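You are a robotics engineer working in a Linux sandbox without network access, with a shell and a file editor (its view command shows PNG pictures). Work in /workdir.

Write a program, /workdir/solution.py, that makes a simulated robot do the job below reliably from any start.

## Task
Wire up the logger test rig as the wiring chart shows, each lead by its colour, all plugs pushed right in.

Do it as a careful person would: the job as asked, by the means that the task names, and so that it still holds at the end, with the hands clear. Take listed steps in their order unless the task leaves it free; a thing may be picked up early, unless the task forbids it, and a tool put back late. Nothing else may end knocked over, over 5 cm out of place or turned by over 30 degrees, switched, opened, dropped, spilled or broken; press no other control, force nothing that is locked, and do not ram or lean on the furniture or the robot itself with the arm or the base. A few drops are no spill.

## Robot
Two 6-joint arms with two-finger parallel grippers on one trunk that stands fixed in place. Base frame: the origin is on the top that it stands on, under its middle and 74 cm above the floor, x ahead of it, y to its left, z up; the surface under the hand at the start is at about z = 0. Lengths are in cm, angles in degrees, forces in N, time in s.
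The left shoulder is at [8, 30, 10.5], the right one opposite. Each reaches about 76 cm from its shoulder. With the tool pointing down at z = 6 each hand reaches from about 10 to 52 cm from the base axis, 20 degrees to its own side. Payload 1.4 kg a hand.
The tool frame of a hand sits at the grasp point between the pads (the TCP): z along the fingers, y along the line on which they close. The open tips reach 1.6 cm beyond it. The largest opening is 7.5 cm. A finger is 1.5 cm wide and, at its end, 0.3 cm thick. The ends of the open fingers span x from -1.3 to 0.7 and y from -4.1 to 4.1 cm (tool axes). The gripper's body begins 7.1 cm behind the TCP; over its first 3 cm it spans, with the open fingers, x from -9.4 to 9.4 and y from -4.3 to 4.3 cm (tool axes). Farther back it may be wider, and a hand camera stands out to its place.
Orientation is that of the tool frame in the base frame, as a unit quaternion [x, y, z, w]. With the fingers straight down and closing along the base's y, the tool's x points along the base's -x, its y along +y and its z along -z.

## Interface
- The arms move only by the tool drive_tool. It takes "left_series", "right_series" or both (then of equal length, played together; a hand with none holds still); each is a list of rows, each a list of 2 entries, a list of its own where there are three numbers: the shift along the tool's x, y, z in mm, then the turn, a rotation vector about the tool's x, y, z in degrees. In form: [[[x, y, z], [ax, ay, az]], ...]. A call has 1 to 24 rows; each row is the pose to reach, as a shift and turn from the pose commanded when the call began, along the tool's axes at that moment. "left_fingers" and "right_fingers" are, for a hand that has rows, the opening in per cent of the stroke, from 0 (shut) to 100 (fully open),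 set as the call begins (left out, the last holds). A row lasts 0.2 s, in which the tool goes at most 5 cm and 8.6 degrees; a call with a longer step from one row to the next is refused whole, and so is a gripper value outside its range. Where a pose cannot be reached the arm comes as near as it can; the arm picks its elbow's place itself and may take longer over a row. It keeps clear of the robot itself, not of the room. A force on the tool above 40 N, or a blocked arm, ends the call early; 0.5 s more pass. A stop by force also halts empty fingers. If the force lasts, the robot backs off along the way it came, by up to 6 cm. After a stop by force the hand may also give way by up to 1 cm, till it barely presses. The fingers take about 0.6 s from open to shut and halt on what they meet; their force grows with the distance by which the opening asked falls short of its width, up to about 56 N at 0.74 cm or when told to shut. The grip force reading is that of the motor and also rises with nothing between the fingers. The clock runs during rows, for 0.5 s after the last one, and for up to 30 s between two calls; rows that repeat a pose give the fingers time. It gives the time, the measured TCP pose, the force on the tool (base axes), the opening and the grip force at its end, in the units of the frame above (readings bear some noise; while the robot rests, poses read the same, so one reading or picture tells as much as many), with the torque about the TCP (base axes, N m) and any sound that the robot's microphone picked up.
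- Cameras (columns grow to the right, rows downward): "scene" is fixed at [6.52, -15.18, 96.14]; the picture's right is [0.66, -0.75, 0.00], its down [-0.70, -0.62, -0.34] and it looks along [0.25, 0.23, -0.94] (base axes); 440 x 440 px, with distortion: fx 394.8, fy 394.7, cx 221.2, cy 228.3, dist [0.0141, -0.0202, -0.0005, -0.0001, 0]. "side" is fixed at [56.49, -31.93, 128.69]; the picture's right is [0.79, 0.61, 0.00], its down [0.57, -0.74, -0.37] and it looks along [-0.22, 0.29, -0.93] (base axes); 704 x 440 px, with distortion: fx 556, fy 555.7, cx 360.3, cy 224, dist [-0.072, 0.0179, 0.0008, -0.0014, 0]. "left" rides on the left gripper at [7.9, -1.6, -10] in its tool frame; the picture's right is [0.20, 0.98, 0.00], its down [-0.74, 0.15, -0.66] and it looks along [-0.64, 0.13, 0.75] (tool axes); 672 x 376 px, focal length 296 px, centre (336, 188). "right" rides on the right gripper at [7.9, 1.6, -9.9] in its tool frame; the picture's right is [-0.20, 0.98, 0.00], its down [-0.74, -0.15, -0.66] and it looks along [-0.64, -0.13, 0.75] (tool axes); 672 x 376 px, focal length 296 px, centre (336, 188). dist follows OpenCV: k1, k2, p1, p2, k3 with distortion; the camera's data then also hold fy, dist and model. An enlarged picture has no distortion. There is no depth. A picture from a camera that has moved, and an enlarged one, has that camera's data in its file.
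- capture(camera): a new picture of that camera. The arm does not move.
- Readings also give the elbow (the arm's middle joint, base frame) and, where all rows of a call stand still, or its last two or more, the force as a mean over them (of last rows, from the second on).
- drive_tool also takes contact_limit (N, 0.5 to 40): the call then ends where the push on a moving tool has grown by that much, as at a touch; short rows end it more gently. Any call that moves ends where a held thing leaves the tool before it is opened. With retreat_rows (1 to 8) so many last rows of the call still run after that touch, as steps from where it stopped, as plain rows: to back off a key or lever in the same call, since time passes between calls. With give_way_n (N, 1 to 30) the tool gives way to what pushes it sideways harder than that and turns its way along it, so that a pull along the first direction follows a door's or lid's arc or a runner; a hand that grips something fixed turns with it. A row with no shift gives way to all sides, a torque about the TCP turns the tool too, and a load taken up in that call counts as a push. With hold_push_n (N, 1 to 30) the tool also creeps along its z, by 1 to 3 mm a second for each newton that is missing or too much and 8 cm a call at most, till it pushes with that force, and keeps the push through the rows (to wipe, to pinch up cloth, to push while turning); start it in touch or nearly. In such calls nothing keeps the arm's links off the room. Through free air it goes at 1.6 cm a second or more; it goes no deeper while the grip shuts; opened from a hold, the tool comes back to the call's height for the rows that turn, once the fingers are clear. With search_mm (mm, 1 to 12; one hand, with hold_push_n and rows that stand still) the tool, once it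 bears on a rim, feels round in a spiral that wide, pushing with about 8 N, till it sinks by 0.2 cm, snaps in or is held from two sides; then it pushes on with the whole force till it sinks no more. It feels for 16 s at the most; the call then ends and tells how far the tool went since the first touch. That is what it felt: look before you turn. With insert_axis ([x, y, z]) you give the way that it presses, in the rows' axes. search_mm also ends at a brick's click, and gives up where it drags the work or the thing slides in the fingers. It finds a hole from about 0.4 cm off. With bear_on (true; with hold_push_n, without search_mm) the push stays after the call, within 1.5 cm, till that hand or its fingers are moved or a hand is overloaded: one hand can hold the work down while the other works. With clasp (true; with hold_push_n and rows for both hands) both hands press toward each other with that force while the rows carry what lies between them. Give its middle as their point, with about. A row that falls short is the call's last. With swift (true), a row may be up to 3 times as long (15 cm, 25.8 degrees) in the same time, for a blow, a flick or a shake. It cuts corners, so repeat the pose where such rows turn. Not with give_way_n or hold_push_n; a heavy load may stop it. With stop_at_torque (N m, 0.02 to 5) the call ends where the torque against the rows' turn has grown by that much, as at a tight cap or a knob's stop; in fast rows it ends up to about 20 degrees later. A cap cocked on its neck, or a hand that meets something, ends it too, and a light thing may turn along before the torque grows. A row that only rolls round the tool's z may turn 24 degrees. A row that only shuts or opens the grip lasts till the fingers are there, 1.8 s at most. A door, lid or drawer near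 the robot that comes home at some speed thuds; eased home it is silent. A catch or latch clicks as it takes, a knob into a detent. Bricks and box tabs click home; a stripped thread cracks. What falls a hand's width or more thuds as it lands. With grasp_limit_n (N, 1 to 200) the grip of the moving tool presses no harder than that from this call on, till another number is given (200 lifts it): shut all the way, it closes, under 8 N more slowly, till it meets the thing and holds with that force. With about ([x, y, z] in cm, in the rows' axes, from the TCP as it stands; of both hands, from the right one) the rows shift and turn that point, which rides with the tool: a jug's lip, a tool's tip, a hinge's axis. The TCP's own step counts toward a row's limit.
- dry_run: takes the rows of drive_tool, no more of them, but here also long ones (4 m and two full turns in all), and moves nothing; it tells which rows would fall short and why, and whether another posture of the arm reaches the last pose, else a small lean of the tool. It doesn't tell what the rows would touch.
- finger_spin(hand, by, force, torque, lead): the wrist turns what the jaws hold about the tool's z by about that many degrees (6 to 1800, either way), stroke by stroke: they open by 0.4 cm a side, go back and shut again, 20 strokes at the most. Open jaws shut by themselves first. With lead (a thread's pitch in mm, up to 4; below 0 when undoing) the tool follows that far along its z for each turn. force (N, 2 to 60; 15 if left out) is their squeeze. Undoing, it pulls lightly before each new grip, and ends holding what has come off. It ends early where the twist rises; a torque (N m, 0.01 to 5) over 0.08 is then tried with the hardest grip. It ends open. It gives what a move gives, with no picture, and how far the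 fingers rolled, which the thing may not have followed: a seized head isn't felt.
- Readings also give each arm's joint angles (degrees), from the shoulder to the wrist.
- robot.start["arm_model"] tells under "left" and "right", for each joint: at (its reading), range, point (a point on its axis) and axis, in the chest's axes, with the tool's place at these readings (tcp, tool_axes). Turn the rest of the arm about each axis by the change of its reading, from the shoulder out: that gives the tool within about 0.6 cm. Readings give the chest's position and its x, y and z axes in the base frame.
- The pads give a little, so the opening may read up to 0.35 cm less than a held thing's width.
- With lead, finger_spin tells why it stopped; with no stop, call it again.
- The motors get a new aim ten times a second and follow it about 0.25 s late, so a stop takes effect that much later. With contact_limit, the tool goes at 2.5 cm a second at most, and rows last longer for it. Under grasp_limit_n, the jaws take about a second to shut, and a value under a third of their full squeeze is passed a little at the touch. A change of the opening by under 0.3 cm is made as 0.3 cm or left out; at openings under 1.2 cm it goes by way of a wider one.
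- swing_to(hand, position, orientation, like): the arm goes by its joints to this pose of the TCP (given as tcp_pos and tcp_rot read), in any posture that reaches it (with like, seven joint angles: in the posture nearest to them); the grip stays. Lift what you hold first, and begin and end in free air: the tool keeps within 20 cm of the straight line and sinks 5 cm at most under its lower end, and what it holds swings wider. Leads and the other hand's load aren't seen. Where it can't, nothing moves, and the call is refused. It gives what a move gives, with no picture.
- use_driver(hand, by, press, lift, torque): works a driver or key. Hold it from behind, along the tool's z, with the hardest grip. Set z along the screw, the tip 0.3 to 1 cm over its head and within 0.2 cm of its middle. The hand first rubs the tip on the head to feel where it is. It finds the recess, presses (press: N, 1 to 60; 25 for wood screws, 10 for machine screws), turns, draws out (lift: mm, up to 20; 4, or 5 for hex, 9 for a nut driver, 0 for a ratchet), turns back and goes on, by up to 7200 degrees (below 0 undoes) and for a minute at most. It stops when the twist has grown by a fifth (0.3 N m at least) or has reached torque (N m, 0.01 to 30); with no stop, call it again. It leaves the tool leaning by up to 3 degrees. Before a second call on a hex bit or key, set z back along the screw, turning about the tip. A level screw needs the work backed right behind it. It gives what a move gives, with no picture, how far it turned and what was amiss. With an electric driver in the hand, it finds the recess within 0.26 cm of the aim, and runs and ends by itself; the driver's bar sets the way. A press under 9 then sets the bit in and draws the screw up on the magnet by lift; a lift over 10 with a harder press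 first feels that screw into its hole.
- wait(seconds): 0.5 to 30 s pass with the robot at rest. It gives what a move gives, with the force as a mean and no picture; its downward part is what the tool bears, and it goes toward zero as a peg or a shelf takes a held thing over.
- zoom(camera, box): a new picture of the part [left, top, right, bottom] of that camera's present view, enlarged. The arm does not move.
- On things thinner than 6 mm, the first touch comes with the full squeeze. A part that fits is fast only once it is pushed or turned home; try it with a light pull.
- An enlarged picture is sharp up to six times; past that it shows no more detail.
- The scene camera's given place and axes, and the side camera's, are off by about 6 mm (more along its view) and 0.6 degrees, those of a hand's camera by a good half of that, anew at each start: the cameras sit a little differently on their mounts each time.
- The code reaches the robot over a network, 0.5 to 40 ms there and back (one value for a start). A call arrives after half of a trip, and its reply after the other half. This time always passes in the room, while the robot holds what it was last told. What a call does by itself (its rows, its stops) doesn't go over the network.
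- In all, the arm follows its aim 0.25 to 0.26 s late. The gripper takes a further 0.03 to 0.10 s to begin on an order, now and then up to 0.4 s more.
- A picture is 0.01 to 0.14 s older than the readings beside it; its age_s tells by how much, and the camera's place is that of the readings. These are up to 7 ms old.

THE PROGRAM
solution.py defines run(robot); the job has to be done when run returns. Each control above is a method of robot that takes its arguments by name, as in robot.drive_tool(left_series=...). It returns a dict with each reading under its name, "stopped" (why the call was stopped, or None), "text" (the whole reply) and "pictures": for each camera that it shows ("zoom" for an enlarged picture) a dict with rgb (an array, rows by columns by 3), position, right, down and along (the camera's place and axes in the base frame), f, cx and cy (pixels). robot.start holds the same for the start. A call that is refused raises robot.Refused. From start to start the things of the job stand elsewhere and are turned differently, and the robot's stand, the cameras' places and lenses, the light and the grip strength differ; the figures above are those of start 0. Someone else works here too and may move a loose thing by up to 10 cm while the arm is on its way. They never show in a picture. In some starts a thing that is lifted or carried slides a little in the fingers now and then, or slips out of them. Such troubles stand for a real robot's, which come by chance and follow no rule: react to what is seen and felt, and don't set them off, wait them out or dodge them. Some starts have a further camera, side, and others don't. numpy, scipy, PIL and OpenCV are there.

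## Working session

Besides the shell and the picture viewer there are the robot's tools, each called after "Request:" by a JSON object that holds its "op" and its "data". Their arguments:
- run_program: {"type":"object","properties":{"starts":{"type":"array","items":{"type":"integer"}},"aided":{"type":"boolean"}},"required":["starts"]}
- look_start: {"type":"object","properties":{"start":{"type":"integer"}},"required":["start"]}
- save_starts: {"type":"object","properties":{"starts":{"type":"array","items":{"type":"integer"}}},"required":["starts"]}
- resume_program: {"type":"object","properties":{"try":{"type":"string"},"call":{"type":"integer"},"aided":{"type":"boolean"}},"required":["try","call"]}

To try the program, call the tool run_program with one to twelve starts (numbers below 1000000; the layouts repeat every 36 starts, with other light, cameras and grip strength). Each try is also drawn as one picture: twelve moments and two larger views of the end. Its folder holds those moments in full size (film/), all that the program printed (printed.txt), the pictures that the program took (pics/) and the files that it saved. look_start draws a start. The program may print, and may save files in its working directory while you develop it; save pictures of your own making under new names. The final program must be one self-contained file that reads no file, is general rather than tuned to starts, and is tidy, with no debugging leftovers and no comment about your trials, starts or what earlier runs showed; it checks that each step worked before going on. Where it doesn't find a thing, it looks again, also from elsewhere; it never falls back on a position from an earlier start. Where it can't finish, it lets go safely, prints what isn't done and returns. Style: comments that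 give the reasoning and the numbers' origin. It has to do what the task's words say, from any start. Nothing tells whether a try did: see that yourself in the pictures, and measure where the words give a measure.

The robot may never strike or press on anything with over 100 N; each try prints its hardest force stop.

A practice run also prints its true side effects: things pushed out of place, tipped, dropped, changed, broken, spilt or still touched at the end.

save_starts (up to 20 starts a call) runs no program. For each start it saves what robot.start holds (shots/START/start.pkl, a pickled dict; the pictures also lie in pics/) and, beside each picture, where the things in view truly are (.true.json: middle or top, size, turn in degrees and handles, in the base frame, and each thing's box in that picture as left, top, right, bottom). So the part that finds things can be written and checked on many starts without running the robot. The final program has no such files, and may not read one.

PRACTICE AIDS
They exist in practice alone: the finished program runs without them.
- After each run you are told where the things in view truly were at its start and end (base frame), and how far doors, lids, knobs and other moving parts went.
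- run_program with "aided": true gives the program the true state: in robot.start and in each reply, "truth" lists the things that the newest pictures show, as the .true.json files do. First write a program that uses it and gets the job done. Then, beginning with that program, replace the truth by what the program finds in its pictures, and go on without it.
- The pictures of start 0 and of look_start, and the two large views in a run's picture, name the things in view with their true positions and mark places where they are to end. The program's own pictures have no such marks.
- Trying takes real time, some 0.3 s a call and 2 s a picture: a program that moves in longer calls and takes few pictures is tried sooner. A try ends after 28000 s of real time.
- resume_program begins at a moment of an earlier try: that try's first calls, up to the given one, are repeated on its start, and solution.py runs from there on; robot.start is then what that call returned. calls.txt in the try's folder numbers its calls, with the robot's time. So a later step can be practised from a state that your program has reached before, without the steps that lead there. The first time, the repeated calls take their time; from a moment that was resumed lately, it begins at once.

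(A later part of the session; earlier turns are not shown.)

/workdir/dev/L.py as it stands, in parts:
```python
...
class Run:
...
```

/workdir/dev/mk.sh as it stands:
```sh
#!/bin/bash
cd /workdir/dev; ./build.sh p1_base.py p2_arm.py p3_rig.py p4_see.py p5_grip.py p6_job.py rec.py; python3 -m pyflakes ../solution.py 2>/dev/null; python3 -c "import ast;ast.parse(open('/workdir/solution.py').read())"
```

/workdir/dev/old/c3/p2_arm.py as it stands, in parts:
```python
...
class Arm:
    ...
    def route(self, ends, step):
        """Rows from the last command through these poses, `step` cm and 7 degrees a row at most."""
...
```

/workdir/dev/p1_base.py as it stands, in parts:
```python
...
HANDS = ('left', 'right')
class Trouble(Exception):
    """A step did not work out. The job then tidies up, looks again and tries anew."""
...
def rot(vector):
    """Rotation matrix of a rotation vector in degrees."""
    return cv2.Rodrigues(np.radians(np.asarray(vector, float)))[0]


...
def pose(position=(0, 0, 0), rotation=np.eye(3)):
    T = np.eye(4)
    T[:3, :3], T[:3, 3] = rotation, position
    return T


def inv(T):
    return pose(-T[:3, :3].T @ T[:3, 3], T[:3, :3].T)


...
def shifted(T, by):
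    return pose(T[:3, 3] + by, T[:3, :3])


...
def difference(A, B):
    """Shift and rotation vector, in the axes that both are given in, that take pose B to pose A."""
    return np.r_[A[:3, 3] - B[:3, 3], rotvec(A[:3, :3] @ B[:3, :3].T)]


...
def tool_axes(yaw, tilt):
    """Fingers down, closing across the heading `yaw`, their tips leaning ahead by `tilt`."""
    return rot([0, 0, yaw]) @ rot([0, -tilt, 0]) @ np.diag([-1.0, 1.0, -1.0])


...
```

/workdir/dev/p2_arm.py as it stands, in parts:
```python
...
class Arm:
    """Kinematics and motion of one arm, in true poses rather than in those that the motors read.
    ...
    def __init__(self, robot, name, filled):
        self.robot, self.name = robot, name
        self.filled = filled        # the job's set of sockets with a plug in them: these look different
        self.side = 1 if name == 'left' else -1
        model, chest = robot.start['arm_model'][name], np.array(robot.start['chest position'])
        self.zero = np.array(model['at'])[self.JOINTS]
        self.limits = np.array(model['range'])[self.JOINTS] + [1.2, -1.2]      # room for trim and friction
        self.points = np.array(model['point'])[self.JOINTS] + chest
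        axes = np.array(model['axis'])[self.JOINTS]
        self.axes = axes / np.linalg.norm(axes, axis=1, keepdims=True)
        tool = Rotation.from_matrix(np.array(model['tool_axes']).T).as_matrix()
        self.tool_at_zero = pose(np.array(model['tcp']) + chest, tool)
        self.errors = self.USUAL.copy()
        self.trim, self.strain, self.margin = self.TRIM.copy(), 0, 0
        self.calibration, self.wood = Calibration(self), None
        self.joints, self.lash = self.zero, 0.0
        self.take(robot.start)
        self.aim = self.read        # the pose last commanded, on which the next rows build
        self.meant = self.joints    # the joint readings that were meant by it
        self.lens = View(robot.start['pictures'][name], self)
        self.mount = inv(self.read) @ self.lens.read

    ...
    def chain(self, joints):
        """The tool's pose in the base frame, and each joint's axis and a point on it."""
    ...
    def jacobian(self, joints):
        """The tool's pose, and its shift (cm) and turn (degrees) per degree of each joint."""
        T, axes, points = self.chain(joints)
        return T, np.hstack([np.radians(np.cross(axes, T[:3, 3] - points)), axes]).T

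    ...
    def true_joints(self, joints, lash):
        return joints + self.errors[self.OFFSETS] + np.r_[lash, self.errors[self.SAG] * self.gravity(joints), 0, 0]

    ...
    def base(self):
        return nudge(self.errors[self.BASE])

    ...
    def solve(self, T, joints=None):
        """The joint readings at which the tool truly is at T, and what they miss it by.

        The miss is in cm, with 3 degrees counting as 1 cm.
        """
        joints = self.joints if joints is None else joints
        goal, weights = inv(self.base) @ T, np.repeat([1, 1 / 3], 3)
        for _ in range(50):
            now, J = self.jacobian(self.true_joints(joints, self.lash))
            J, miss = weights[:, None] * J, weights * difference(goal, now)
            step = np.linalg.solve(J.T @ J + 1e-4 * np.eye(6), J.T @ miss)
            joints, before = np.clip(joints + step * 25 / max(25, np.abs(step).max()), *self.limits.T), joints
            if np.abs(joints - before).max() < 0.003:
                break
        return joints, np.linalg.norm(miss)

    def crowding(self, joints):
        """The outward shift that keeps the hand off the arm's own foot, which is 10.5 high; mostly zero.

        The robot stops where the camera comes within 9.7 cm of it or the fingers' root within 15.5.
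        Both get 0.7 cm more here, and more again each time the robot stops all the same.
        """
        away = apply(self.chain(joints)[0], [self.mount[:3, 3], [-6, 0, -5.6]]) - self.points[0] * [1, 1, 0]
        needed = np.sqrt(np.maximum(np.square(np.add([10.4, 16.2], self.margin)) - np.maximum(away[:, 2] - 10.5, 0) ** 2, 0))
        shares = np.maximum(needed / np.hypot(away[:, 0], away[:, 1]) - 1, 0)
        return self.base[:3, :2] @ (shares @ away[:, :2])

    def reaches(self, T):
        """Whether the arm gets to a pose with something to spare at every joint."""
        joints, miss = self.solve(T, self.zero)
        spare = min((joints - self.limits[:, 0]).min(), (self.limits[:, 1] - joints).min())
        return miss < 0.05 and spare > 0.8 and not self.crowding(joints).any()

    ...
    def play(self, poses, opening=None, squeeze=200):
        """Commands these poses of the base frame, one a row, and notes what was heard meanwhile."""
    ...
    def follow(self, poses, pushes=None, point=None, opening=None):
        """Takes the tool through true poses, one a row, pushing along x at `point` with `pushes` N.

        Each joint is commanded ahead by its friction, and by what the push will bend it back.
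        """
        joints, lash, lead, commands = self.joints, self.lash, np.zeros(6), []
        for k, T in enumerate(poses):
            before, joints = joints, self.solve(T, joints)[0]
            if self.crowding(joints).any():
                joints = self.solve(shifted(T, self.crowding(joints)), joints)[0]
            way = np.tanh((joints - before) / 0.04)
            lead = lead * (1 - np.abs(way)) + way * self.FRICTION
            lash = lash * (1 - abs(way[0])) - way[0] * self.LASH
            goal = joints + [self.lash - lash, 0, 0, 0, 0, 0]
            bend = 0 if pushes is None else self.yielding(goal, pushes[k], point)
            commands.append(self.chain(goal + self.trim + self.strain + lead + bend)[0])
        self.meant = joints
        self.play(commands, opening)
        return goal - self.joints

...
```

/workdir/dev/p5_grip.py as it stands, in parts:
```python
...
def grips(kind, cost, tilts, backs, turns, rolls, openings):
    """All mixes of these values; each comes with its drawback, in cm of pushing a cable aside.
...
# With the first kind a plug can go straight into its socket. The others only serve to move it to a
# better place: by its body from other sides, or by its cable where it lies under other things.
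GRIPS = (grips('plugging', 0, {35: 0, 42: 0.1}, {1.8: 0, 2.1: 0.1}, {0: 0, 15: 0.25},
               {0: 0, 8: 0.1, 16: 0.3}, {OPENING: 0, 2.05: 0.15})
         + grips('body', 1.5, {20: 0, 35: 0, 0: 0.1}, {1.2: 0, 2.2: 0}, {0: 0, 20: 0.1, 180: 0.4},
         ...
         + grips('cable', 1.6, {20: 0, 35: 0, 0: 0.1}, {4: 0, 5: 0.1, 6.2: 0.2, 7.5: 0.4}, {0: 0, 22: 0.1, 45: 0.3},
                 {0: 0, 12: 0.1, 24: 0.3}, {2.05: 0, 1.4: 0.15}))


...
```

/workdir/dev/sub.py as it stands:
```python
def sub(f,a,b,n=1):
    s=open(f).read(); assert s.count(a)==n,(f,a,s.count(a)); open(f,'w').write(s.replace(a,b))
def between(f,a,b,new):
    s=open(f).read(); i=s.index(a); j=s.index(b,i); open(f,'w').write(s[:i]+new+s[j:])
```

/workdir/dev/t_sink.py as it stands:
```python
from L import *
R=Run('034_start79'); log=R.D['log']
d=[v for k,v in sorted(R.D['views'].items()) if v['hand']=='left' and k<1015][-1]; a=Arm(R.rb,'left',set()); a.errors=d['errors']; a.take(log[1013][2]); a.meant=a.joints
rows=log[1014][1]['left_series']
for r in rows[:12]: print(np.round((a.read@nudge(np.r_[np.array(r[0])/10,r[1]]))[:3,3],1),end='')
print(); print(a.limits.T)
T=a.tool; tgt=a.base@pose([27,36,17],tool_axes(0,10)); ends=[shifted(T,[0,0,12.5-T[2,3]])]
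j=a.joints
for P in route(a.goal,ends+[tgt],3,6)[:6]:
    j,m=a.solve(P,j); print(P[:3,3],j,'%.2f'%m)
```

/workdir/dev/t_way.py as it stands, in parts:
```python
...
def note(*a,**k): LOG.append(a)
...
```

```bash
cd /workdir/dev; cp -r . /tmp/dev_c9 2>/dev/null; mkdir -p old/c9; cp p*.py old/c9/; cat > t_str.py <<'E'
from L import *
R=Run('034_start79'); a=Arm(R.rb,'left',set())
print(a.points, a.axes, a.zero)
for e in range(0,30,2):
    j=a.zero.copy(); j[2]=e; T,ax,p=a.chain(j); d=p[3]-p[1]; d-=ax[1]*(d@ax[1]); print(e,np.linalg.norm(d))
# the smallest elbow angles that all runs have seen
import glob,pickle
for f in sorted(glob.glob('../runs/034*/log.pkl')):
    D=pickle.load(open(f,'rb'))
    print(f,[min(r[h+'_joint angles'][3] for _,_,r in D['log'] if isinstance(r,dict) and h+'_joint angles' in r) for h in HANDS])
E
python3 t_str.py; cat L.py | head -40
```

```text
[[ 6.   29.99  6.42]
 [ 8.   29.97 10.51]
 [19.28 29.88 34.38]
 [44.48 29.68 35.44]
 [48.29 29.65 27.96]
 [44.27 29.67 24.51]] [[ 0.    0.   -1.  ]
 [ 0.01  1.    0.  ]
 [ 0.01  1.    0.  ]
 [ 0.01  1.    0.  ]
 [ 1.   -0.01 -0.02]
 [ 0.02  0.01  1.  ]] [ 0.46 25.3  76.06 79.76 89.67  0.51]
0 51.25258548998517
2 51.35267608077232
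4 51.437132470025574
6 51.5059288905816
8 51.55904435324249
10 51.59646265305702
12 51.61817237417089
14 51.62416689324405
16 51.61444438143353
18 51.589007804940834
20 51.54786492412406
22 51.4910282911747
24 51.41851524636028
26 51.33034791283444
28 51.22655319001663
../runs/034_start103/log.pkl [48.9, 45.6]
../runs/034_start104/log.pkl [54.7, 51.9]
../runs/034_start79/log.pkl [27.2, 26.6]
../runs/034_start82/log.pkl [47.9, 36.4]
../runs/034_start83/log.pkl [39.6, 43.8]
../runs/034_start88/log.pkl [47.8, 54.4]
../runs/034_start89/log.pkl [49.6, 31.6]
../runs/034_start90/log.pkl [50.8, 43.7]
../runs/034_start94/log.pkl [34.6, 17.9]
../runs/034_start95/log.pkl [38.5, 43.4]
../runs/034_start96/log.pkl [46.0, 30.0]
../runs/034_start99/log.pkl [53.2, 46.7]
# dev: loads a run; R.view(n) gives the View of call n
import pickle,sys,time,types,glob
exec(''.join(open(f).read() for f in('p1_base.py','p2_arm.py','p3_rig.py','p4_see.py','p5_grip.py')))
np.set_printoptions(precision=2,suppress=True,linewidth=170)
from mont import mont
class Run:
    def __init__(s,name):
        s.dir=sorted(glob.glob(f'../runs/{name}'))[-1]; s.D=pickle.load(open(s.dir+'/log.pkl','rb')); s.rb=types.SimpleNamespace(start=s.D['start']); s.notes=s.D['notes']; s.calls=sorted(k for k in s.D['views'] if k)
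    def view(s,n):
        d=s.D['views'][n]; a=Arm(s.rb,d['hand'],d.get('filled',set())); a.errors,a.lash,a.joints,a.opening,a.wood=d['errors'],d['lash'],d['joints'],d['opening'],d['wood']
        p=list(s.D['log'][n-1][2]['pictures'].values())[0]; return View(dict(p,rgb=cv2.imdecode(p['rgb'],1)),a)
    def picture(s,n,dots=True):
        v=s.view(n); im=v.rgb[...,::-1].copy()
        for m,tag,T,p in s.notes:
            if m==n and p is not None and dots:
                for u in v.project(apply(p,plug_edges(apply(inv(p),T[:3,3]))[0]),T): cv2.circle(im,(int(u[0]*16),int(u[1]*16)),22,(255,0,255),-1,cv2.LINE_AA,4)
        return im
BGR=dict(red=(0,0,255),black=(0,0,0),blue=(255,0,0),yellow=(0,255,255),green=(0,200,0),orange=(0,128,255),white=(255,255,255),wood=(110,130,140))
def paint(v):
    im=sum(v.shares[c][...,None]*np.array(b) for c,b in BGR.items()); im[v.blind]=im[v.blind]*.5+(100,0,100); return np.clip(im,0,255).astype(np.uint8)
if __name__=='__main__':
    R=Run(sys.argv[1]); a=sys.argv[4]
    if ':' in a: lo,hi=map(int,a.split(':')); N=[n for n in R.calls if lo<=n<=hi]
    elif a[0].isalpha(): N=[n for n,t,_,_ in R.notes if t==a]
    else: N=[min(R.calls,key=lambda c:abs(c-int(x))) for x in a.split(',')]
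    if len(sys.argv)>5: N=N[slice(*[int(x) if x else None for x in sys.argv[5].split(':')])]
    mont([R.picture(n) for n in N],int(sys.argv[2]),'v/a.png',float(sys.argv[3]),N)
```

```bash
cd /workdir/dev; cat > ed.py <<'E'
from sub import *
sub('p2_arm.py',"""# room for trim and friction
""","""# room for trim and friction
        self.limits[2, 0] = 18      # the arm is at full stretch with its elbow at 14, and must not fold over there
""")
between('p2_arm.py',"""        The miss is in cm, with 3 degrees""","""    def crowding(""","""        The miss is in cm, with 3 degrees counting as 1 cm. Out of reach, the tool comes as near as it can.
        \"\"\"
        joints = np.clip(self.joints if joints is None else joints, *self.limits.T)
        goal, weights = inv(self.base) @ T, np.repeat([1, 1 / 3], 3)
        for _ in range(50):
            now, J = self.jacobian(self.true_joints(joints, self.lash))
            J, miss = weights[:, None] * J, weights * difference(goal, now)
            # A joint that is drawn against its limit leaves the work to the others. Large misses damp the steps.
            pull = J.T @ miss
            J = J * np.where(pull < 0, joints > self.limits[:, 0], joints < self.limits[:, 1])
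            step = np.linalg.solve(J.T @ J + (1e-4 + 2e-3 * np.linalg.norm(miss)) * np.eye(6), J.T @ miss)
            joints, before = np.clip(joints + step * 25 / max(25, np.abs(step).max()), *self.limits.T), joints
            if np.abs(joints - before).max() < 0.003:
                break
        return joints, np.linalg.norm(miss)

""")
sub('p2_arm.py',"""            before, joints = joints, self.solve(T, joints)[0]
            if self.crowding(joints).any():
                joints = self.solve(shifted(T, self.crowding(joints)), joints)[0]
""","""            before, (joints, miss) = joints, self.solve(T, joints)
            if self.crowding(joints).any():
                joints, miss = self.solve(shifted(T, self.crowding(joints)), joints)
            misses.append(miss)
""")
sub('p2_arm.py',"""joints, lash, lead, commands = self.joints, self.lash, np.zeros(6), []""","""joints, lash, lead, commands, misses = self.joints, self.lash, np.zeros(6), [], []""")
sub('p2_arm.py',"""        self.meant = joints
        self.play(commands, opening)""","""        if max(misses) > 1:
            note('MISS', float(max(misses)), float(misses[-1]), poses[int(np.argmax(misses))][:3, 3])
        if max(misses) > 4:
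            raise Trouble('the way leads out of reach')
        self.meant = joints
        self.play(commands, opening)""")
E
cat sub.py; python3 ed.py; sed -n '/def solve/,/def crowding/p' p2_arm.py; python3 t_sink.py | tail -6
cat > t_ik.py <<'E'
from L import *
import time
R=Run('034_start79'); d=[v for k,v in sorted(R.D['views'].items()) if v['hand']=='left' and k<1015][-1]; a=Arm(R.rb,'left',set()); a.errors=d['errors']
src=open('old/c9/p2_arm.py').read(); ns=dict(globals()); exec(src,ns); b=ns['Arm'](R.rb,'left',set()); b.errors=d['errors']
rng=np.random.default_rng(0); ta=tb=0; diff=0; n=0; both=0; P=[]
for k in range(1500):
    T=pose([rng.uniform(-35,2),rng.uniform(-35,45),rng.uniform(1,18)],tool_axes(rng.uniform(-100,100),rng.uniform(0,45))@rot([rng.uniform(-24,24),0,0]))
    t=time.time(); ra=a.reaches(T); ta+=time.time()-t
    t=time.time(); rb=b.reaches(T); tb+=time.time()-t
    both+=ra and rb
    if ra: P.append(T)
    if ra!=rb: print(ra,rb,a.solve(T,a.zero),b.solve(T,b.zero))
print(ta,tb,both)
# travel between reachable poses
worst=[]
for k in range(300):
    A,B=P[rng.integers(len(P))],P[rng.integers(len(P))]
    ends=[shifted(T,[0,0,12.5-T[2,3]]) for T in (A,B) if T[2,3]<12.5]
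    j=a.solve(A,a.zero)[0]; ms=[]; low=0; jump=0
    for T in route(A,ends+[B],3,6):
        j0=j; j,m=a.solve(T,j); ms.append(m); jump=max(jump,np.abs(j-j0).max())
        low=min(low,(a.base@a.chain(a.true_joints(j,0))[0])[2,3]-T[2,3])
    worst.append((max(ms),ms[-1],low,jump))
w=np.array(worst); print(np.percentile(w,[0,1,10,50,90,97,99,100],axis=0))
E
python3 t_ik.py
```

```text
def sub(f,a,b,n=1):
    s=open(f).read(); assert s.count(a)==n,(f,a,s.count(a)); open(f,'w').write(s.replace(a,b))
def between(f,a,b,new):
    s=open(f).read(); i=s.index(a); j=s.index(b,i); open(f,'w').write(s[:i]+new+s[j:])
    def solve(self, T, joints=None):
        """The joint readings at which the tool truly is at T, and what they miss it by.

        The miss is in cm, with 3 degrees counting as 1 cm. Out of reach, the tool comes as near as it can.
        """
        joints = np.clip(self.joints if joints is None else joints, *self.limits.T)
        goal, weights = inv(self.base) @ T, np.repeat([1, 1 / 3], 3)
        for _ in range(50):
            now, J = self.jacobian(self.true_joints(joints, self.lash))
            J, miss = weights[:, None] * J, weights * difference(goal, now)
            # A joint that is drawn against its limit leaves the work to the others. Large misses damp the steps.
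            pull = J.T @ miss
            J = J * np.where(pull < 0, joints > self.limits[:, 0], joints < self.limits[:, 1])
            step = np.linalg.solve(J.T @ J + (1e-4 + 2e-3 * np.linalg.norm(miss)) * np.eye(6), J.T @ miss)
            joints, before = np.clip(joints + step * 25 / max(25, np.abs(step).max()), *self.limits.T), joints
            if np.abs(joints - before).max() < 0.003:
                break
        return joints, np.linalg.norm(miss)

    def crowding(self, joints):
[ -5.01 -23.05  12.5 ] [ 54.63  58.64  18.    80.24 119.16  52.98] 0.33
[ -5.85 -20.28  12.77] [ 53.13  45.89  40.72  71.53 117.53  52.19] 0.00
[ -6.68 -17.5   13.03] [ 51.45  37.21  54.73  66.57 115.85  50.91] 0.00
[ -7.52 -14.73  13.3 ] [ 49.58  30.41  64.72  63.76 114.13  49.44] 0.00
[ -8.35 -11.95  13.57] [ 47.49  24.49  72.71  62.06 112.37  47.73] 0.00
[-9.19 -9.18 13.84] [ 45.15  19.12  79.38  61.12 110.56  45.77] 0.00
False True (array([ 46.67,  61.01,  18.  ,  81.91, 110.75,  36.9 ]), np.float64(0.026745235620652067)) (array([ 46.67,  63.03,  13.87,  84.07, 110.75,  36.91]), np.float64(0.0054748092950850525))
3.9930527210235596 7.135447978973389 837
[[ 0.    0.   -2.63  3.71]
 [ 0.    0.   -1.61  4.42]
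 [ 0.    0.   -0.63  5.68]
 [ 0.    0.   -0.    7.77]
 [ 1.4   0.    0.   13.4 ]
 [ 2.36  0.    0.   17.86]
 [ 3.07  0.    0.   26.83]
 [ 3.92  0.    0.   28.51]]
```

```bash
cd /workdir/dev; python3 - <<'E'
from sub import *
sub('p2_arm.py',"with 3 degrees counting as 1 cm","with 8 degrees counting as 1 cm")
sub('p2_arm.py',"np.repeat([1, 1 / 3], 3)","np.repeat([1, 1 / 8], 3)")
sub('p2_arm.py',"(1e-4 + 2e-3 * np.linalg.norm(miss))","(2e-5 + 1e-3 * np.linalg.norm(miss))")
sub('p2_arm.py',"if max(misses) > 4:","if max(misses) > 3:")
E
python3 t_ik.py; grep -n "plan\|closed\|TROUBLE" ../runs/034_start103/notes.txt | grep -B3 -A3 -i "force" | cut -c1-220; grep -h -A0 "plan.*cable" ../runs/0{27,28,29,30,34}_*/notes.txt | wc -l
```

```text
False True (array([ 46.67,  61.4 ,  18.  ,  82.32, 110.75,  36.9 ]), np.float64(0.012717823297234865)) (array([ 46.67,  63.03,  13.87,  84.07, 110.75,  36.91]), np.float64(0.0054748092950850525))
4.411069393157959 7.013407945632935 837
[[ 0.    0.   -1.8   3.71]
 [ 0.    0.   -1.4   4.42]
 [ 0.    0.   -0.15  5.68]
 [ 0.    0.   -0.    7.77]
 [ 0.64  0.    0.   13.4 ]
 [ 1.28  0.    0.   17.86]
 [ 1.53  0.    0.   26.93]
 [ 1.89  0.    0.   28.51]]
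223:752 plan SENSOR SCL left plugging [ 35.    1.8   0.  -16.    2.6] 0 cost 0.52 0.87
225:760 closed 1.08  [0.13 0.03 0.15] 0
239:800 plan SUPPLY GND left cable [35.    4.    0.   24.    2.05] 2 cost 2.34 4.68
241:809 closed 1.72 the force on the too [ 0.1  -0.05 -0.02] 0
242:809 TROUBLE black the fingers did not close on the plug alone
246:826 plan SUPPLY GND left plugging [42.    2.1   0.   16.    2.05] 2 cost 1.99 3.96
248:839 closed 1.01  [0.45 0.03 0.31] [-0.39  0.51  0.28  0.37 -0.11 -0.13]
123
```

```bash
cd /workdir/dev; for f in ../runs/0{27,28,29,30,34}_*/notes.txt; do awk -v f=$(basename $(dirname $f)) '/ plan /{p=($0 ~ /cable/); if(p){printf "\n%s %s", f, $0}} p&&/ closed | TROUBLE | aside /{printf " | %s", substr($0,1,70)} / study /{p=0}' $f; done | cut -c1-260
```

```text
027_start27 260 plan LOGGER PPS right cable [ 20.     4.   -45.    24.     2.81] 0 cost 3.26 5.60 | 272 closed 0.00  the held thing left [ 0.21  0.42 -0.19] 0 | 272 TROUBLE white the fingers did not close on the plug alone
027_start27 289 plan LOGGER PPS right cable [35.   6.2  0.  24.   1.4] 0 cost 4.41 6.54 | 298 closed 0.26  [-0.13  0.13 -0.32] [-0.09 -0.    0.21  0.32 -0.26  0 | 298 aside [ -4.01 -13.31   0.6 ] 0.00 0.87
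027_start31 771 plan SENSOR SCL left cable [35.    4.    0.   12.    2.05] 0 cost 2.22 2.97 | 779 closed 0.14  [ 0.23 -0.16 -0.28] 0 | 779 aside [-4.61 14.56  0.6 ] 0.00 1.77
027_start31 850 plan SUPPLY GND left cable [35.    5.    0.    0.    2.05] 0 cost 1.70 5.38 | 859 closed 0.22  [ 0.1  -0.19 -0.26] 0 | 859 aside [-8.77 -3.67  0.6 ] -11.16 1.01
028_start0 524 plan LOGGER GND left cable [35.    5.    0.    0.    2.05] 2 cost 1.70 1.87 | 533 closed 0.17  [ 0.17 -0.1  -0.2 ] 0 | 533 aside [-5.1   7.09  0.6 ] 0.00 0.74
028_start1 775 plan SUPPLY GND left cable [35.   6.2  0.  24.   1.4] -4 cost 2.52 5.38 | 787 closed 0.24  [ 0.05 -0.06 -0.26] 0 | 787 aside [-10.11   0.14   0.6 ] 0.00 1.17
028_start17 393 plan SUPPLY GND right cable [35.    5.    0.   12.    2.05] 0 cost 1.80 2.77 | 401 closed 0.18  [ 0.09  0.08 -0.4 ] 0 | 401 aside [-14.88   6.78   0.6 ] 0.00 0.70
028_start17 765 plan LOGGER SCL left cable [ 35.     4.    22.   -24.     2.15] -14 cost 2.38 1.50 | 775 closed 1.81 the force on the too [-0.02  0.03  0.15] 0 | 775 TROUBLE yellow the fingers did not close on the plug alone
028_start2 583 plan LOGGER PWR left cable [ 35.     4.     0.   -12.     2.05] -2 cost 1.80 2.40 | 591 closed 0.24  [ 0.26 -0.09 -0.19] 0 | 591 aside [-8.71 24.5   0.6 ] 0.00 0.52
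028_start3 432 plan RECEIVER TX right cable [35.   5.   0.  12.   1.4] 0 cost 2.03 2.73 | 440 closed 0.16  [-0.   -0.08 -0.36] 0 | 440 aside [ -8.18 -12.28   0.6 ] 4.85 0.47
028_start6 331 plan LOGGER GND left cable [20.    7.5   0.   12.    2.05] 0 cost 2.10 2.46 | 339 closed 0.27  [-0.06 -0.21 -0.28] 0 | 339 aside [-14.43   1.89   0.6 ] 0.00 0.33
029_start39 435 plan RECEIVER TX right cable [35.   5.   0.  12.   1.4] 0 cost 1.95 2.69 | 443 closed 0.16  [ 0.05  0.02 -0.39] 0 | 443 aside [ -8.17 -12.29   0.6 ] 4.86 0.43
029_start43 429 plan SENSOR SCL left cable [ 35.    4.   22.  -24.    2.8] 0 cost 2.40 4.62 | 441 closed 0.08  [ 0.15  0.01 -0.34] [-0.18  0.05  0.47 -0.52  0.04 -0 | 441 aside [-8.87 10.12  0.6 ] 34.94 1.21
029_start43 853 plan LOGGER SCL left cable [ 35.    6.2   0.  -12.    1.4] 2 cost 3.78 6.23 | 863 closed 0.29  [ 0.13  0.03 -0.26] [-0.06 -0.07  0.5   0.23 -0.02  0 | 863 aside [-4.68  1.22  0.6 ] 0.00 1.59 | 867 TROUBLE yellow a lead has caught
029_start43 885 plan LOGGER SCL left cable [ 35.    7.5   0.  -24.    1.4] 2 cost 4.92 5.29 | 894 closed 0.26  [ 0.08 -0.08 -0.28] 0 | 894 aside [-4.15  2.42  0.6 ] 0.00 1.60 | 899 TROUBLE yellow a lead has caught
029_start43 917 plan LOGGER SCL left cable [35.   6.2  0.   0.   1.4] 2 cost 4.28 5.01 | 925 closed 0.29  [ 0.14 -0.14 -0.23] 0 | 925 aside [-4.21  2.25  0.6 ] 0.00 1.39 | 929 TROUBLE yellow a lead has caught
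029_start43 947 plan LOGGER SCL left cable [35.    6.2   0.    0.    2.05] 2 cost 6.15 5.44 | 955 closed 0.30  [ 0.17 -0.08 -0.25] 0 | 955 aside [-4.07  2.49  0.6 ] 0.00 1.55 | 959 TROUBLE yellow a lead has caught
029_start43 977 plan LOGGER SCL left cable [ 20.    7.5   0.  -12.    1.4] 2 cost 6.89 5.37 | 985 closed 0.20  [ 0.15  0.04 -0.26] 0 | 985 aside [-5.36  2.67  0.6 ] 0.00 1.42 | 989 TROUBLE yellow a lead has caught
029_start43 1067 plan LOGGER SCL left cable [ 35.    6.2   0.  -12.    1.4] 2 cost 8.82 5.30 | 1075 closed 0.30  [ 0.26  0.04 -0.25] 0 | 1075 aside [-8.2   2.81  0.6 ] 0.00 2.22 | 1079 TROUBLE yellow a lead has caught
029_start43 1097 plan LOGGER SCL left cable [35.    6.2   0.    0.    2.05] 2 cost 9.84 5.31 | 1106 closed 0.30  [ 0.14 -0.01 -0.24] 0 | 1106 aside [-6.79  1.25  0.6 ] 0.00 2.12 | 1110 TROUBLE yellow a lead has caught
029_start43 1409 plan LOGGER SCL left cable [35.    5.    0.   12.    2.05] 2 cost 10.66 5.92 | 1420 closed 0.75  [ 0.53  0.13 -0.27] [ 0.02  0.5   0.26  0.09 -0.23 - | 1420 aside [-6.92  1.29  0.6 ] 0.00 2.01 | 1423 TROUBLE yellow a lead has caught
029_start43 1441 plan LOGGER SCL left cable [ 35.    5.    0.  -12.    1.4] 4 cost 11.94 5.79 | 1454 closed 0.21  [ 0.07 -0.45 -0.06] [ 0.42  2.    1.05  0.45  1.98 - | 1454 aside [-6.64  1.59  0.6 ] 0.00 2.60 | 1457 TROUBLE yellow a lead has caught
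029_start43 1475 plan LOGGER SCL left cable [ 35.     7.5    0.   -12.     2.05] 2 cost 13.62 5.09 | 1486 closed 0.27  [ 0.12  0.03 -0.27] [-0.04 -0.02  0.17  0.46 -0.01   | 1486 aside [-6.55  1.11  0.6 ] 0.00 2.28 | 1491 TROUBLE yellow a lead has caught
029_start43 1509 plan LOGGER SCL left cable [ 35.     5.   -22.    24.     2.15] 4 cost 14.76 4.82 | 1513 TROUBLE yellow the plug has moved
029_start43 1530 plan LOGGER SCL left cable [ 35.    7.5   0.  -24.    1.4] 4 cost 15.99 5.09 | 1538 closed 0.29  [ 0.16 -0.08 -0.3 ] 0 | 1538 aside [-6.68  0.83  0.6 ] 0.00 2.15 | 1543 TROUBLE yellow a lead has caught
029_start43 1561 plan LOGGER SCL left cable [ 20.     6.2   45.   -24.     3.46] 4 cost 16.96 5.38 | 1573 closed 0.00  [-0.17  0.31 -0.46] [-0.12  1.01  1.06  0.94  0.55 - | 1573 TROUBLE yellow the fingers did not close on the plug alone
029_start43 1590 plan LOGGER SCL left cable [ 20.     6.2    0.   -24.     2.05] -4 cost 7.37 7.22 | 1601 closed 0.23  [ 0.22 -0.39 -0.05] 0 | 1601 aside [-5.58 12.24  0.6 ] 6.28 3.08
029_start43 1675 plan LOGGER SCL left cable [ 20.     5.    22.   -12.     2.15] 2 cost 8.85 7.35 | 1683 closed 0.29  [ 0.15 -0.04 -0.3 ] 0 | 1683 aside [-6.45 11.94  0.6 ] 0.00 2.08
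029_start46 642 plan LOGGER PWR left cable [20.    6.2   0.    0.    2.05] -2 cost 1.80 2.11 | 652 closed 0.30  [ 0.18 -0.06 -0.25] 0 | 652 aside [-9.08 25.06  0.6 ] 0.00 0.87
029_start47 585 plan LOGGER GND left cable [0.   6.2  0.   0.   2.05] -2 cost 1.90 2.74 | 593 closed 0.24  [ 0.04 -0.04 -0.24] 0 | 593 aside [-15.82   5.68   0.6 ] 0.00 0.73
029_start53 363 plan SUPPLY GND right cable [35.    6.2   0.    0.    2.05] 0 cost 1.80 2.52 | 371 closed 0.28  [ 0.04  0.1  -0.36] 0 | 371 aside [-14.85   6.76   0.6 ] 0.00 0.70
029_start53 793 plan LOGGER SCL left cable [20.    5.    0.    0.    2.05] -2 cost 1.90 3.20 | 801 closed 0.28  [ 0.23 -0.07 -0.2 ] 0 | 801 aside [-8.61 14.34  0.6 ] 0.00 2.53
029_start53 927 plan LOGGER SCL left cable [20.   4.   0.  12.   1.4] 0 cost 3.46 4.08 | 936 closed 0.62  [ 0.12 -0.17 -0.19] 0 | 936 aside [-10.8    4.86   0.6 ] 0.00 2.41 | 940 TROUBLE yellow a lead has caught
029_start53 1335 plan LOGGER SCL left cable [ 20.    4.    0.  -12.    1.4] -6 cost 3.45 4.59 | 1343 closed 0.59  [ 0.08 -0.01 -0.3 ] 0 | 1343 aside [-11.22   3.13   0.6 ] -5.43 1.77 | 1347 TROUBLE yellow a lead has caught
029_start57 541 plan LOGGER GND left cable [35.    5.    0.   12.    2.05] 2 cost 1.80 1.90 | 550 closed 0.22  [ 0.04 -0.16 -0.31] 0 | 550 aside [-4.54  4.85  0.6 ] 0.00 0.42
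029_start57 675 plan SUPPLY PWR left cable [ 35.    5.    0.  -12.    1.4] 4 cost 1.95 2.35 | 683 closed 0.18  [ 0.22  0.13 -0.29] 0 | 683 aside [-4.55 29.72  0.6 ] 0.00 0.46
029_start58 570 plan LOGGER SCL left cable [ 35.    6.2   0.  -12.    1.4] 0 cost 3.04 6.00 | 579 closed 0.13  [ 0.01  0.19 -0.29] [-0.33  0.18  0.1   0.29 -0.03  0 | 579 aside [-6.61  0.05  0.6 ] -6.00 1.40 | 584 TROUBLE yellow a lead has caught
029_start58 602 plan LOGGER SCL left cable [20.    7.5   0.    0.    2.05] 0 cost 3.00 4.73 | 610 closed 0.31  [ 0.13 -0.11 -0.23] 0 | 610 aside [-12.71   5.55   0.6 ] 0.00 1.02 | 614 TROUBLE yellow a lead has caught
029_start59 264 plan RECEIVER RX right cable [ 35.     4.     0.   -12.     2.05] 0 cost 1.70 3.44 | 272 closed 0.46  [ 0.29  0.21 -0.29] 0 | 272 aside [ -5.32 -17.32   0.6 ] -15.58 0.51
029_start62 260 plan RECEIVER RX right cable [ 35.    6.2   0.  -24.    1.4] 0 cost 4.02 7.20 | 268 closed 0.17  [ 0.23  0.01 -0.37] 0 | 268 aside [ -6.03 -17.18   0.6 ] -40.44 0.78
030_start17 370 plan SUPPLY GND right cable [35.    5.    0.    0.    2.05] 0 cost 1.77 2.59 | 378 closed 0.18  [ 0.07  0.09 -0.33] 0 | 378 aside [-14.82   6.77   0.6 ] 0.00 0.70
030_start17 629 plan SENSOR SCL left cable [ 35.     6.2    0.   -12.     2.05] 0 cost 1.90 3.20 | 637 closed 0.20  [-0.04  0.39 -0.18] 0 | 637 aside [-8.91 18.83  0.6 ] -1.94 0.84
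030_start53 367 plan SUPPLY GND right cable [35.    6.2   0.    0.    2.05] 0 cost 1.80 2.53 | 377 closed 0.20  [-0.05  0.12 -0.34] 0 | 377 aside [-14.89   6.77   0.6 ] 0.00 0.70
030_start53 798 plan LOGGER SCL left cable [ 35.    7.5   0.  -12.    1.4] 0 cost 2.25 3.42 | 806 closed 0.20  [ 0.03 -0.04 -0.26] 0 | 806 aside [-13.8   22.73   0.6 ] 0.00 0.77 | 810 TROUBLE yellow a pose was out of reach
030_start58 425 plan LOGGER SCL left cable [35.   6.2  0.   0.   1.4] 0 cost 2.80 5.56 | 436 closed 0.20  [-0.02 -0.09 -0.2 ] [ 0.15  0.06 -0.13  0.38  0.02  0 | 436 aside [-7.16  0.47  0.6 ] 0.00 1.42
034_start103 722 plan SENSOR SCL left cable [20.    6.2   0.   12.    2.05] 0 cost 1.90 2.40 | 730 closed 0.29  [ 0.37 -0.29 -0.26] 0 | 730 aside [-4.54 14.85  0.6 ] 0.00 1.53
034_start103 800 plan SUPPLY GND left cable [35.    4.    0.   24.    2.05] 2 cost 2.34 4.68 | 809 closed 1.72 the force on the too [ 0.1  -0.05 -0.02] 0 | 809 TROUBLE black the fingers did not close on the plug alone
034_start104 694 plan SUPPLY GND right cable [ 20.    6.2   0.  -24.    1.4] 18 cost 3.94 2.62 | 707 closed 0.00  [ 0.16  0.09 -0.38] [ 0.12  0.07  0.45  0.15  0.01 -0 | 707 TROUBLE black the fingers did not close on the plug alone
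034_start104 725 plan SUPPLY GND left cable [35.   6.2  0.  12.   1.4] 4 cost 4.39 6.10 | 729 TROUBLE black the plug has moved
034_start104 746 plan SUPPLY GND left cable [ 20.    5.    0.  -12.    1.4] 18 cost 6.21 5.21 | 758 closed 0.28  [ 0.12 -0.06 -0.29] [-0.26  0.17  0.35  0.51 -0.4  -0 | 758 aside [-12.16   6.1    0.6 ] 0.00 2.19
034_start79 351 plan LOGGER SCL left cable [35.   4.   0.  24.   1.4] -2 cost 3.64 6.86 | 363 closed 0.12  [ 0.02 -0.02 -0.39] [ 0.36  0.86  0.68  0.69 -2.41  0 | 363 aside [-4.96  0.39  0.6 ] 0.00 1.36
034_start79 630 plan SUPPLY GND left cable [35.   4.   0.  12.   1.4] 0 cost 3.11 4.18 | 641 closed 0.15  [-0.   -0.17 -0.35] [-0.01  0.8   0.66  0.46 -0.97  0 | 641 aside [-12.2   -9.23   0.6 ] 0.00 1.85
034_start89 388 plan SUPPLY GND right cable [35.    5.    0.    0.    2.05] 0 cost 1.70 2.62 | 399 closed 0.22  [ 0.2   0.11 -0.33] [-0.1   0.01 -0.09  0.07  0.18  0 | 399 aside [-14.86   6.75   0.6 ] 0.00 0.70
034_start89 641 plan SENSOR SCL left cable [ 35.     6.2    0.   -12.     2.05] 0 cost 1.90 3.12 | 652 closed 0.08  [ 0.35  0.16 -0.22] 0 | 652 aside [-8.89 20.34  0.6 ] -2.05 0.78
034_start94 370 plan RECEIVER TX right cable [35.    6.2   0.   12.    2.05] 0 cost 1.96 2.74 | 378 closed 0.16  [-0.02 -0.09 -0.33] 0 | 378 aside [ -6.79 -15.63   0.6 ] 1.28 1.30
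034_start94 540 plan SENSOR SCL left cable [ 35.     4.     0.   -12.     2.05] 0 cost 1.90 2.78 | 549 closed 0.44  [ 0.2  -0.05 -0.17] 0 | 549 aside [-5.16 14.33  0.6 ] 0.00 0.37
034_start94 763 plan LOGGER SCL left cable [ 20.    6.2   0.  -12.    1.4] 0 cost 3.25 4.66 | 773 closed 0.14  [ 0.21 -0.   -0.22] [0.14 0.18 0.22 0.02 0.03 0.23] | 773 aside [-7.93  2.44  0.6 ] 0.00 2.74 | 779 TROUBLE yellow a lead has caught
034_start94 797 plan LOGGER SCL left cable [20.   6.2  0.  24.   1.4] 0 cost 3.37 7.26 | 807 closed 0.28  [ 0.11 -0.13 -0.25] 0 | 807 aside [-6.34  8.24  0.6 ] -8.59 2.68
034_start94 856 plan LOGGER SCL left cable [ 20.    6.2  22.  -12.    2.8] -4 cost 2.87 4.65 | 864 closed 0.28  [ 0.22 -0.16 -0.23] 0 | 864 aside [-3.91 -0.76  0.6 ] 0.00 2.04 | 869 TROUBLE yellow a lead has caught
034_start94 887 plan LOGGER SCL left cable [35.   5.   0.  12.   1.4] -6 cost 4.96 5.76 | 896 closed 0.12  [ 0.22 -0.13 -0.25] 0 | 896 aside [-6.41  7.83  0.6 ] -0.58 2.31
034_start94 917 plan LOGGER SCL left cable [35.   4.   0.   0.   1.4] -4 cost 3.59 5.90 | 927 closed 0.48  [ 0.01  0.01 -0.21] [ 0.06  0.18  0.64  0.15 -0.32  0 | 927 aside [-6.59  8.39  0.6 ] -18.18 2.11
034_start99 259 plan LOGGER PPS right cable [35.   4.   0.  24.   1.4] 0 cost 2.48 5.02 | 269 closed 0.15  [ 0.03  0.23 -0.22] [ 0.    0.06  0.02  0.07  0.13 -0 | 269 aside [ -4.41 -12.06   0.6 ] 0.00 0.37
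```

```bash
cd /workdir/dev; python3 - <<'E'
from sub import *
sub('p5_grip.py',"""                 {0: 0, 12: 0.1, 24: 0.3}, {2.05: 0, 1.4: 0.15}))
""","""                 {0: 0, 12: 0.1}, {2.05: 0, 1.4: 0.15})
         + grips('cable', 2.05, {20: 0, 35: 0}, {4: 0, 5: 0.1, 6.2: 0.2, 7.5: 0.4}, {0: 0}, {24: 0}, {1.4: 0}))
""")
sub('p5_grip.py',"""or by its cable where it lies under other things.
""","""or by its cable where it lies under other things.
# A hand that is rolled far opens only a little for a cable, or its lower finger would dig into the bench.
""")
E
./mk.sh; cat sm.sh
```

```text
#!/bin/bash
# sm.sh RUN: short summary of each start
for d in ../runs/$1_start*; do echo "== $(basename $d) $(tail -1 $d/printed.txt | cut -c1-150)"; 
awk '/ plan /{ if ($(NF-1)>2.0 || $0 !~ /plugging/) print; next } / TROUBLE | aside /{print; next} / round /{if ($3!=14) print; next} / lag /{ if ($3>1.5) print; next } / tap /{ t++; if (t>1) extra++; next } / closed /{t=0} / push .*snap/{s++} / push .*stopped/{print} / push \(9, 18/{print} / inspect /{ if ($6>0.55 && $5<1.25) print} END {print "extra taps", extra+0, "snaps", s}' $d/notes.txt | sed -e 's/  */ /g; s/\[ /[/g; s/ \]/]/g' | cut -c1-110 | head -${2:-25}; done
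```

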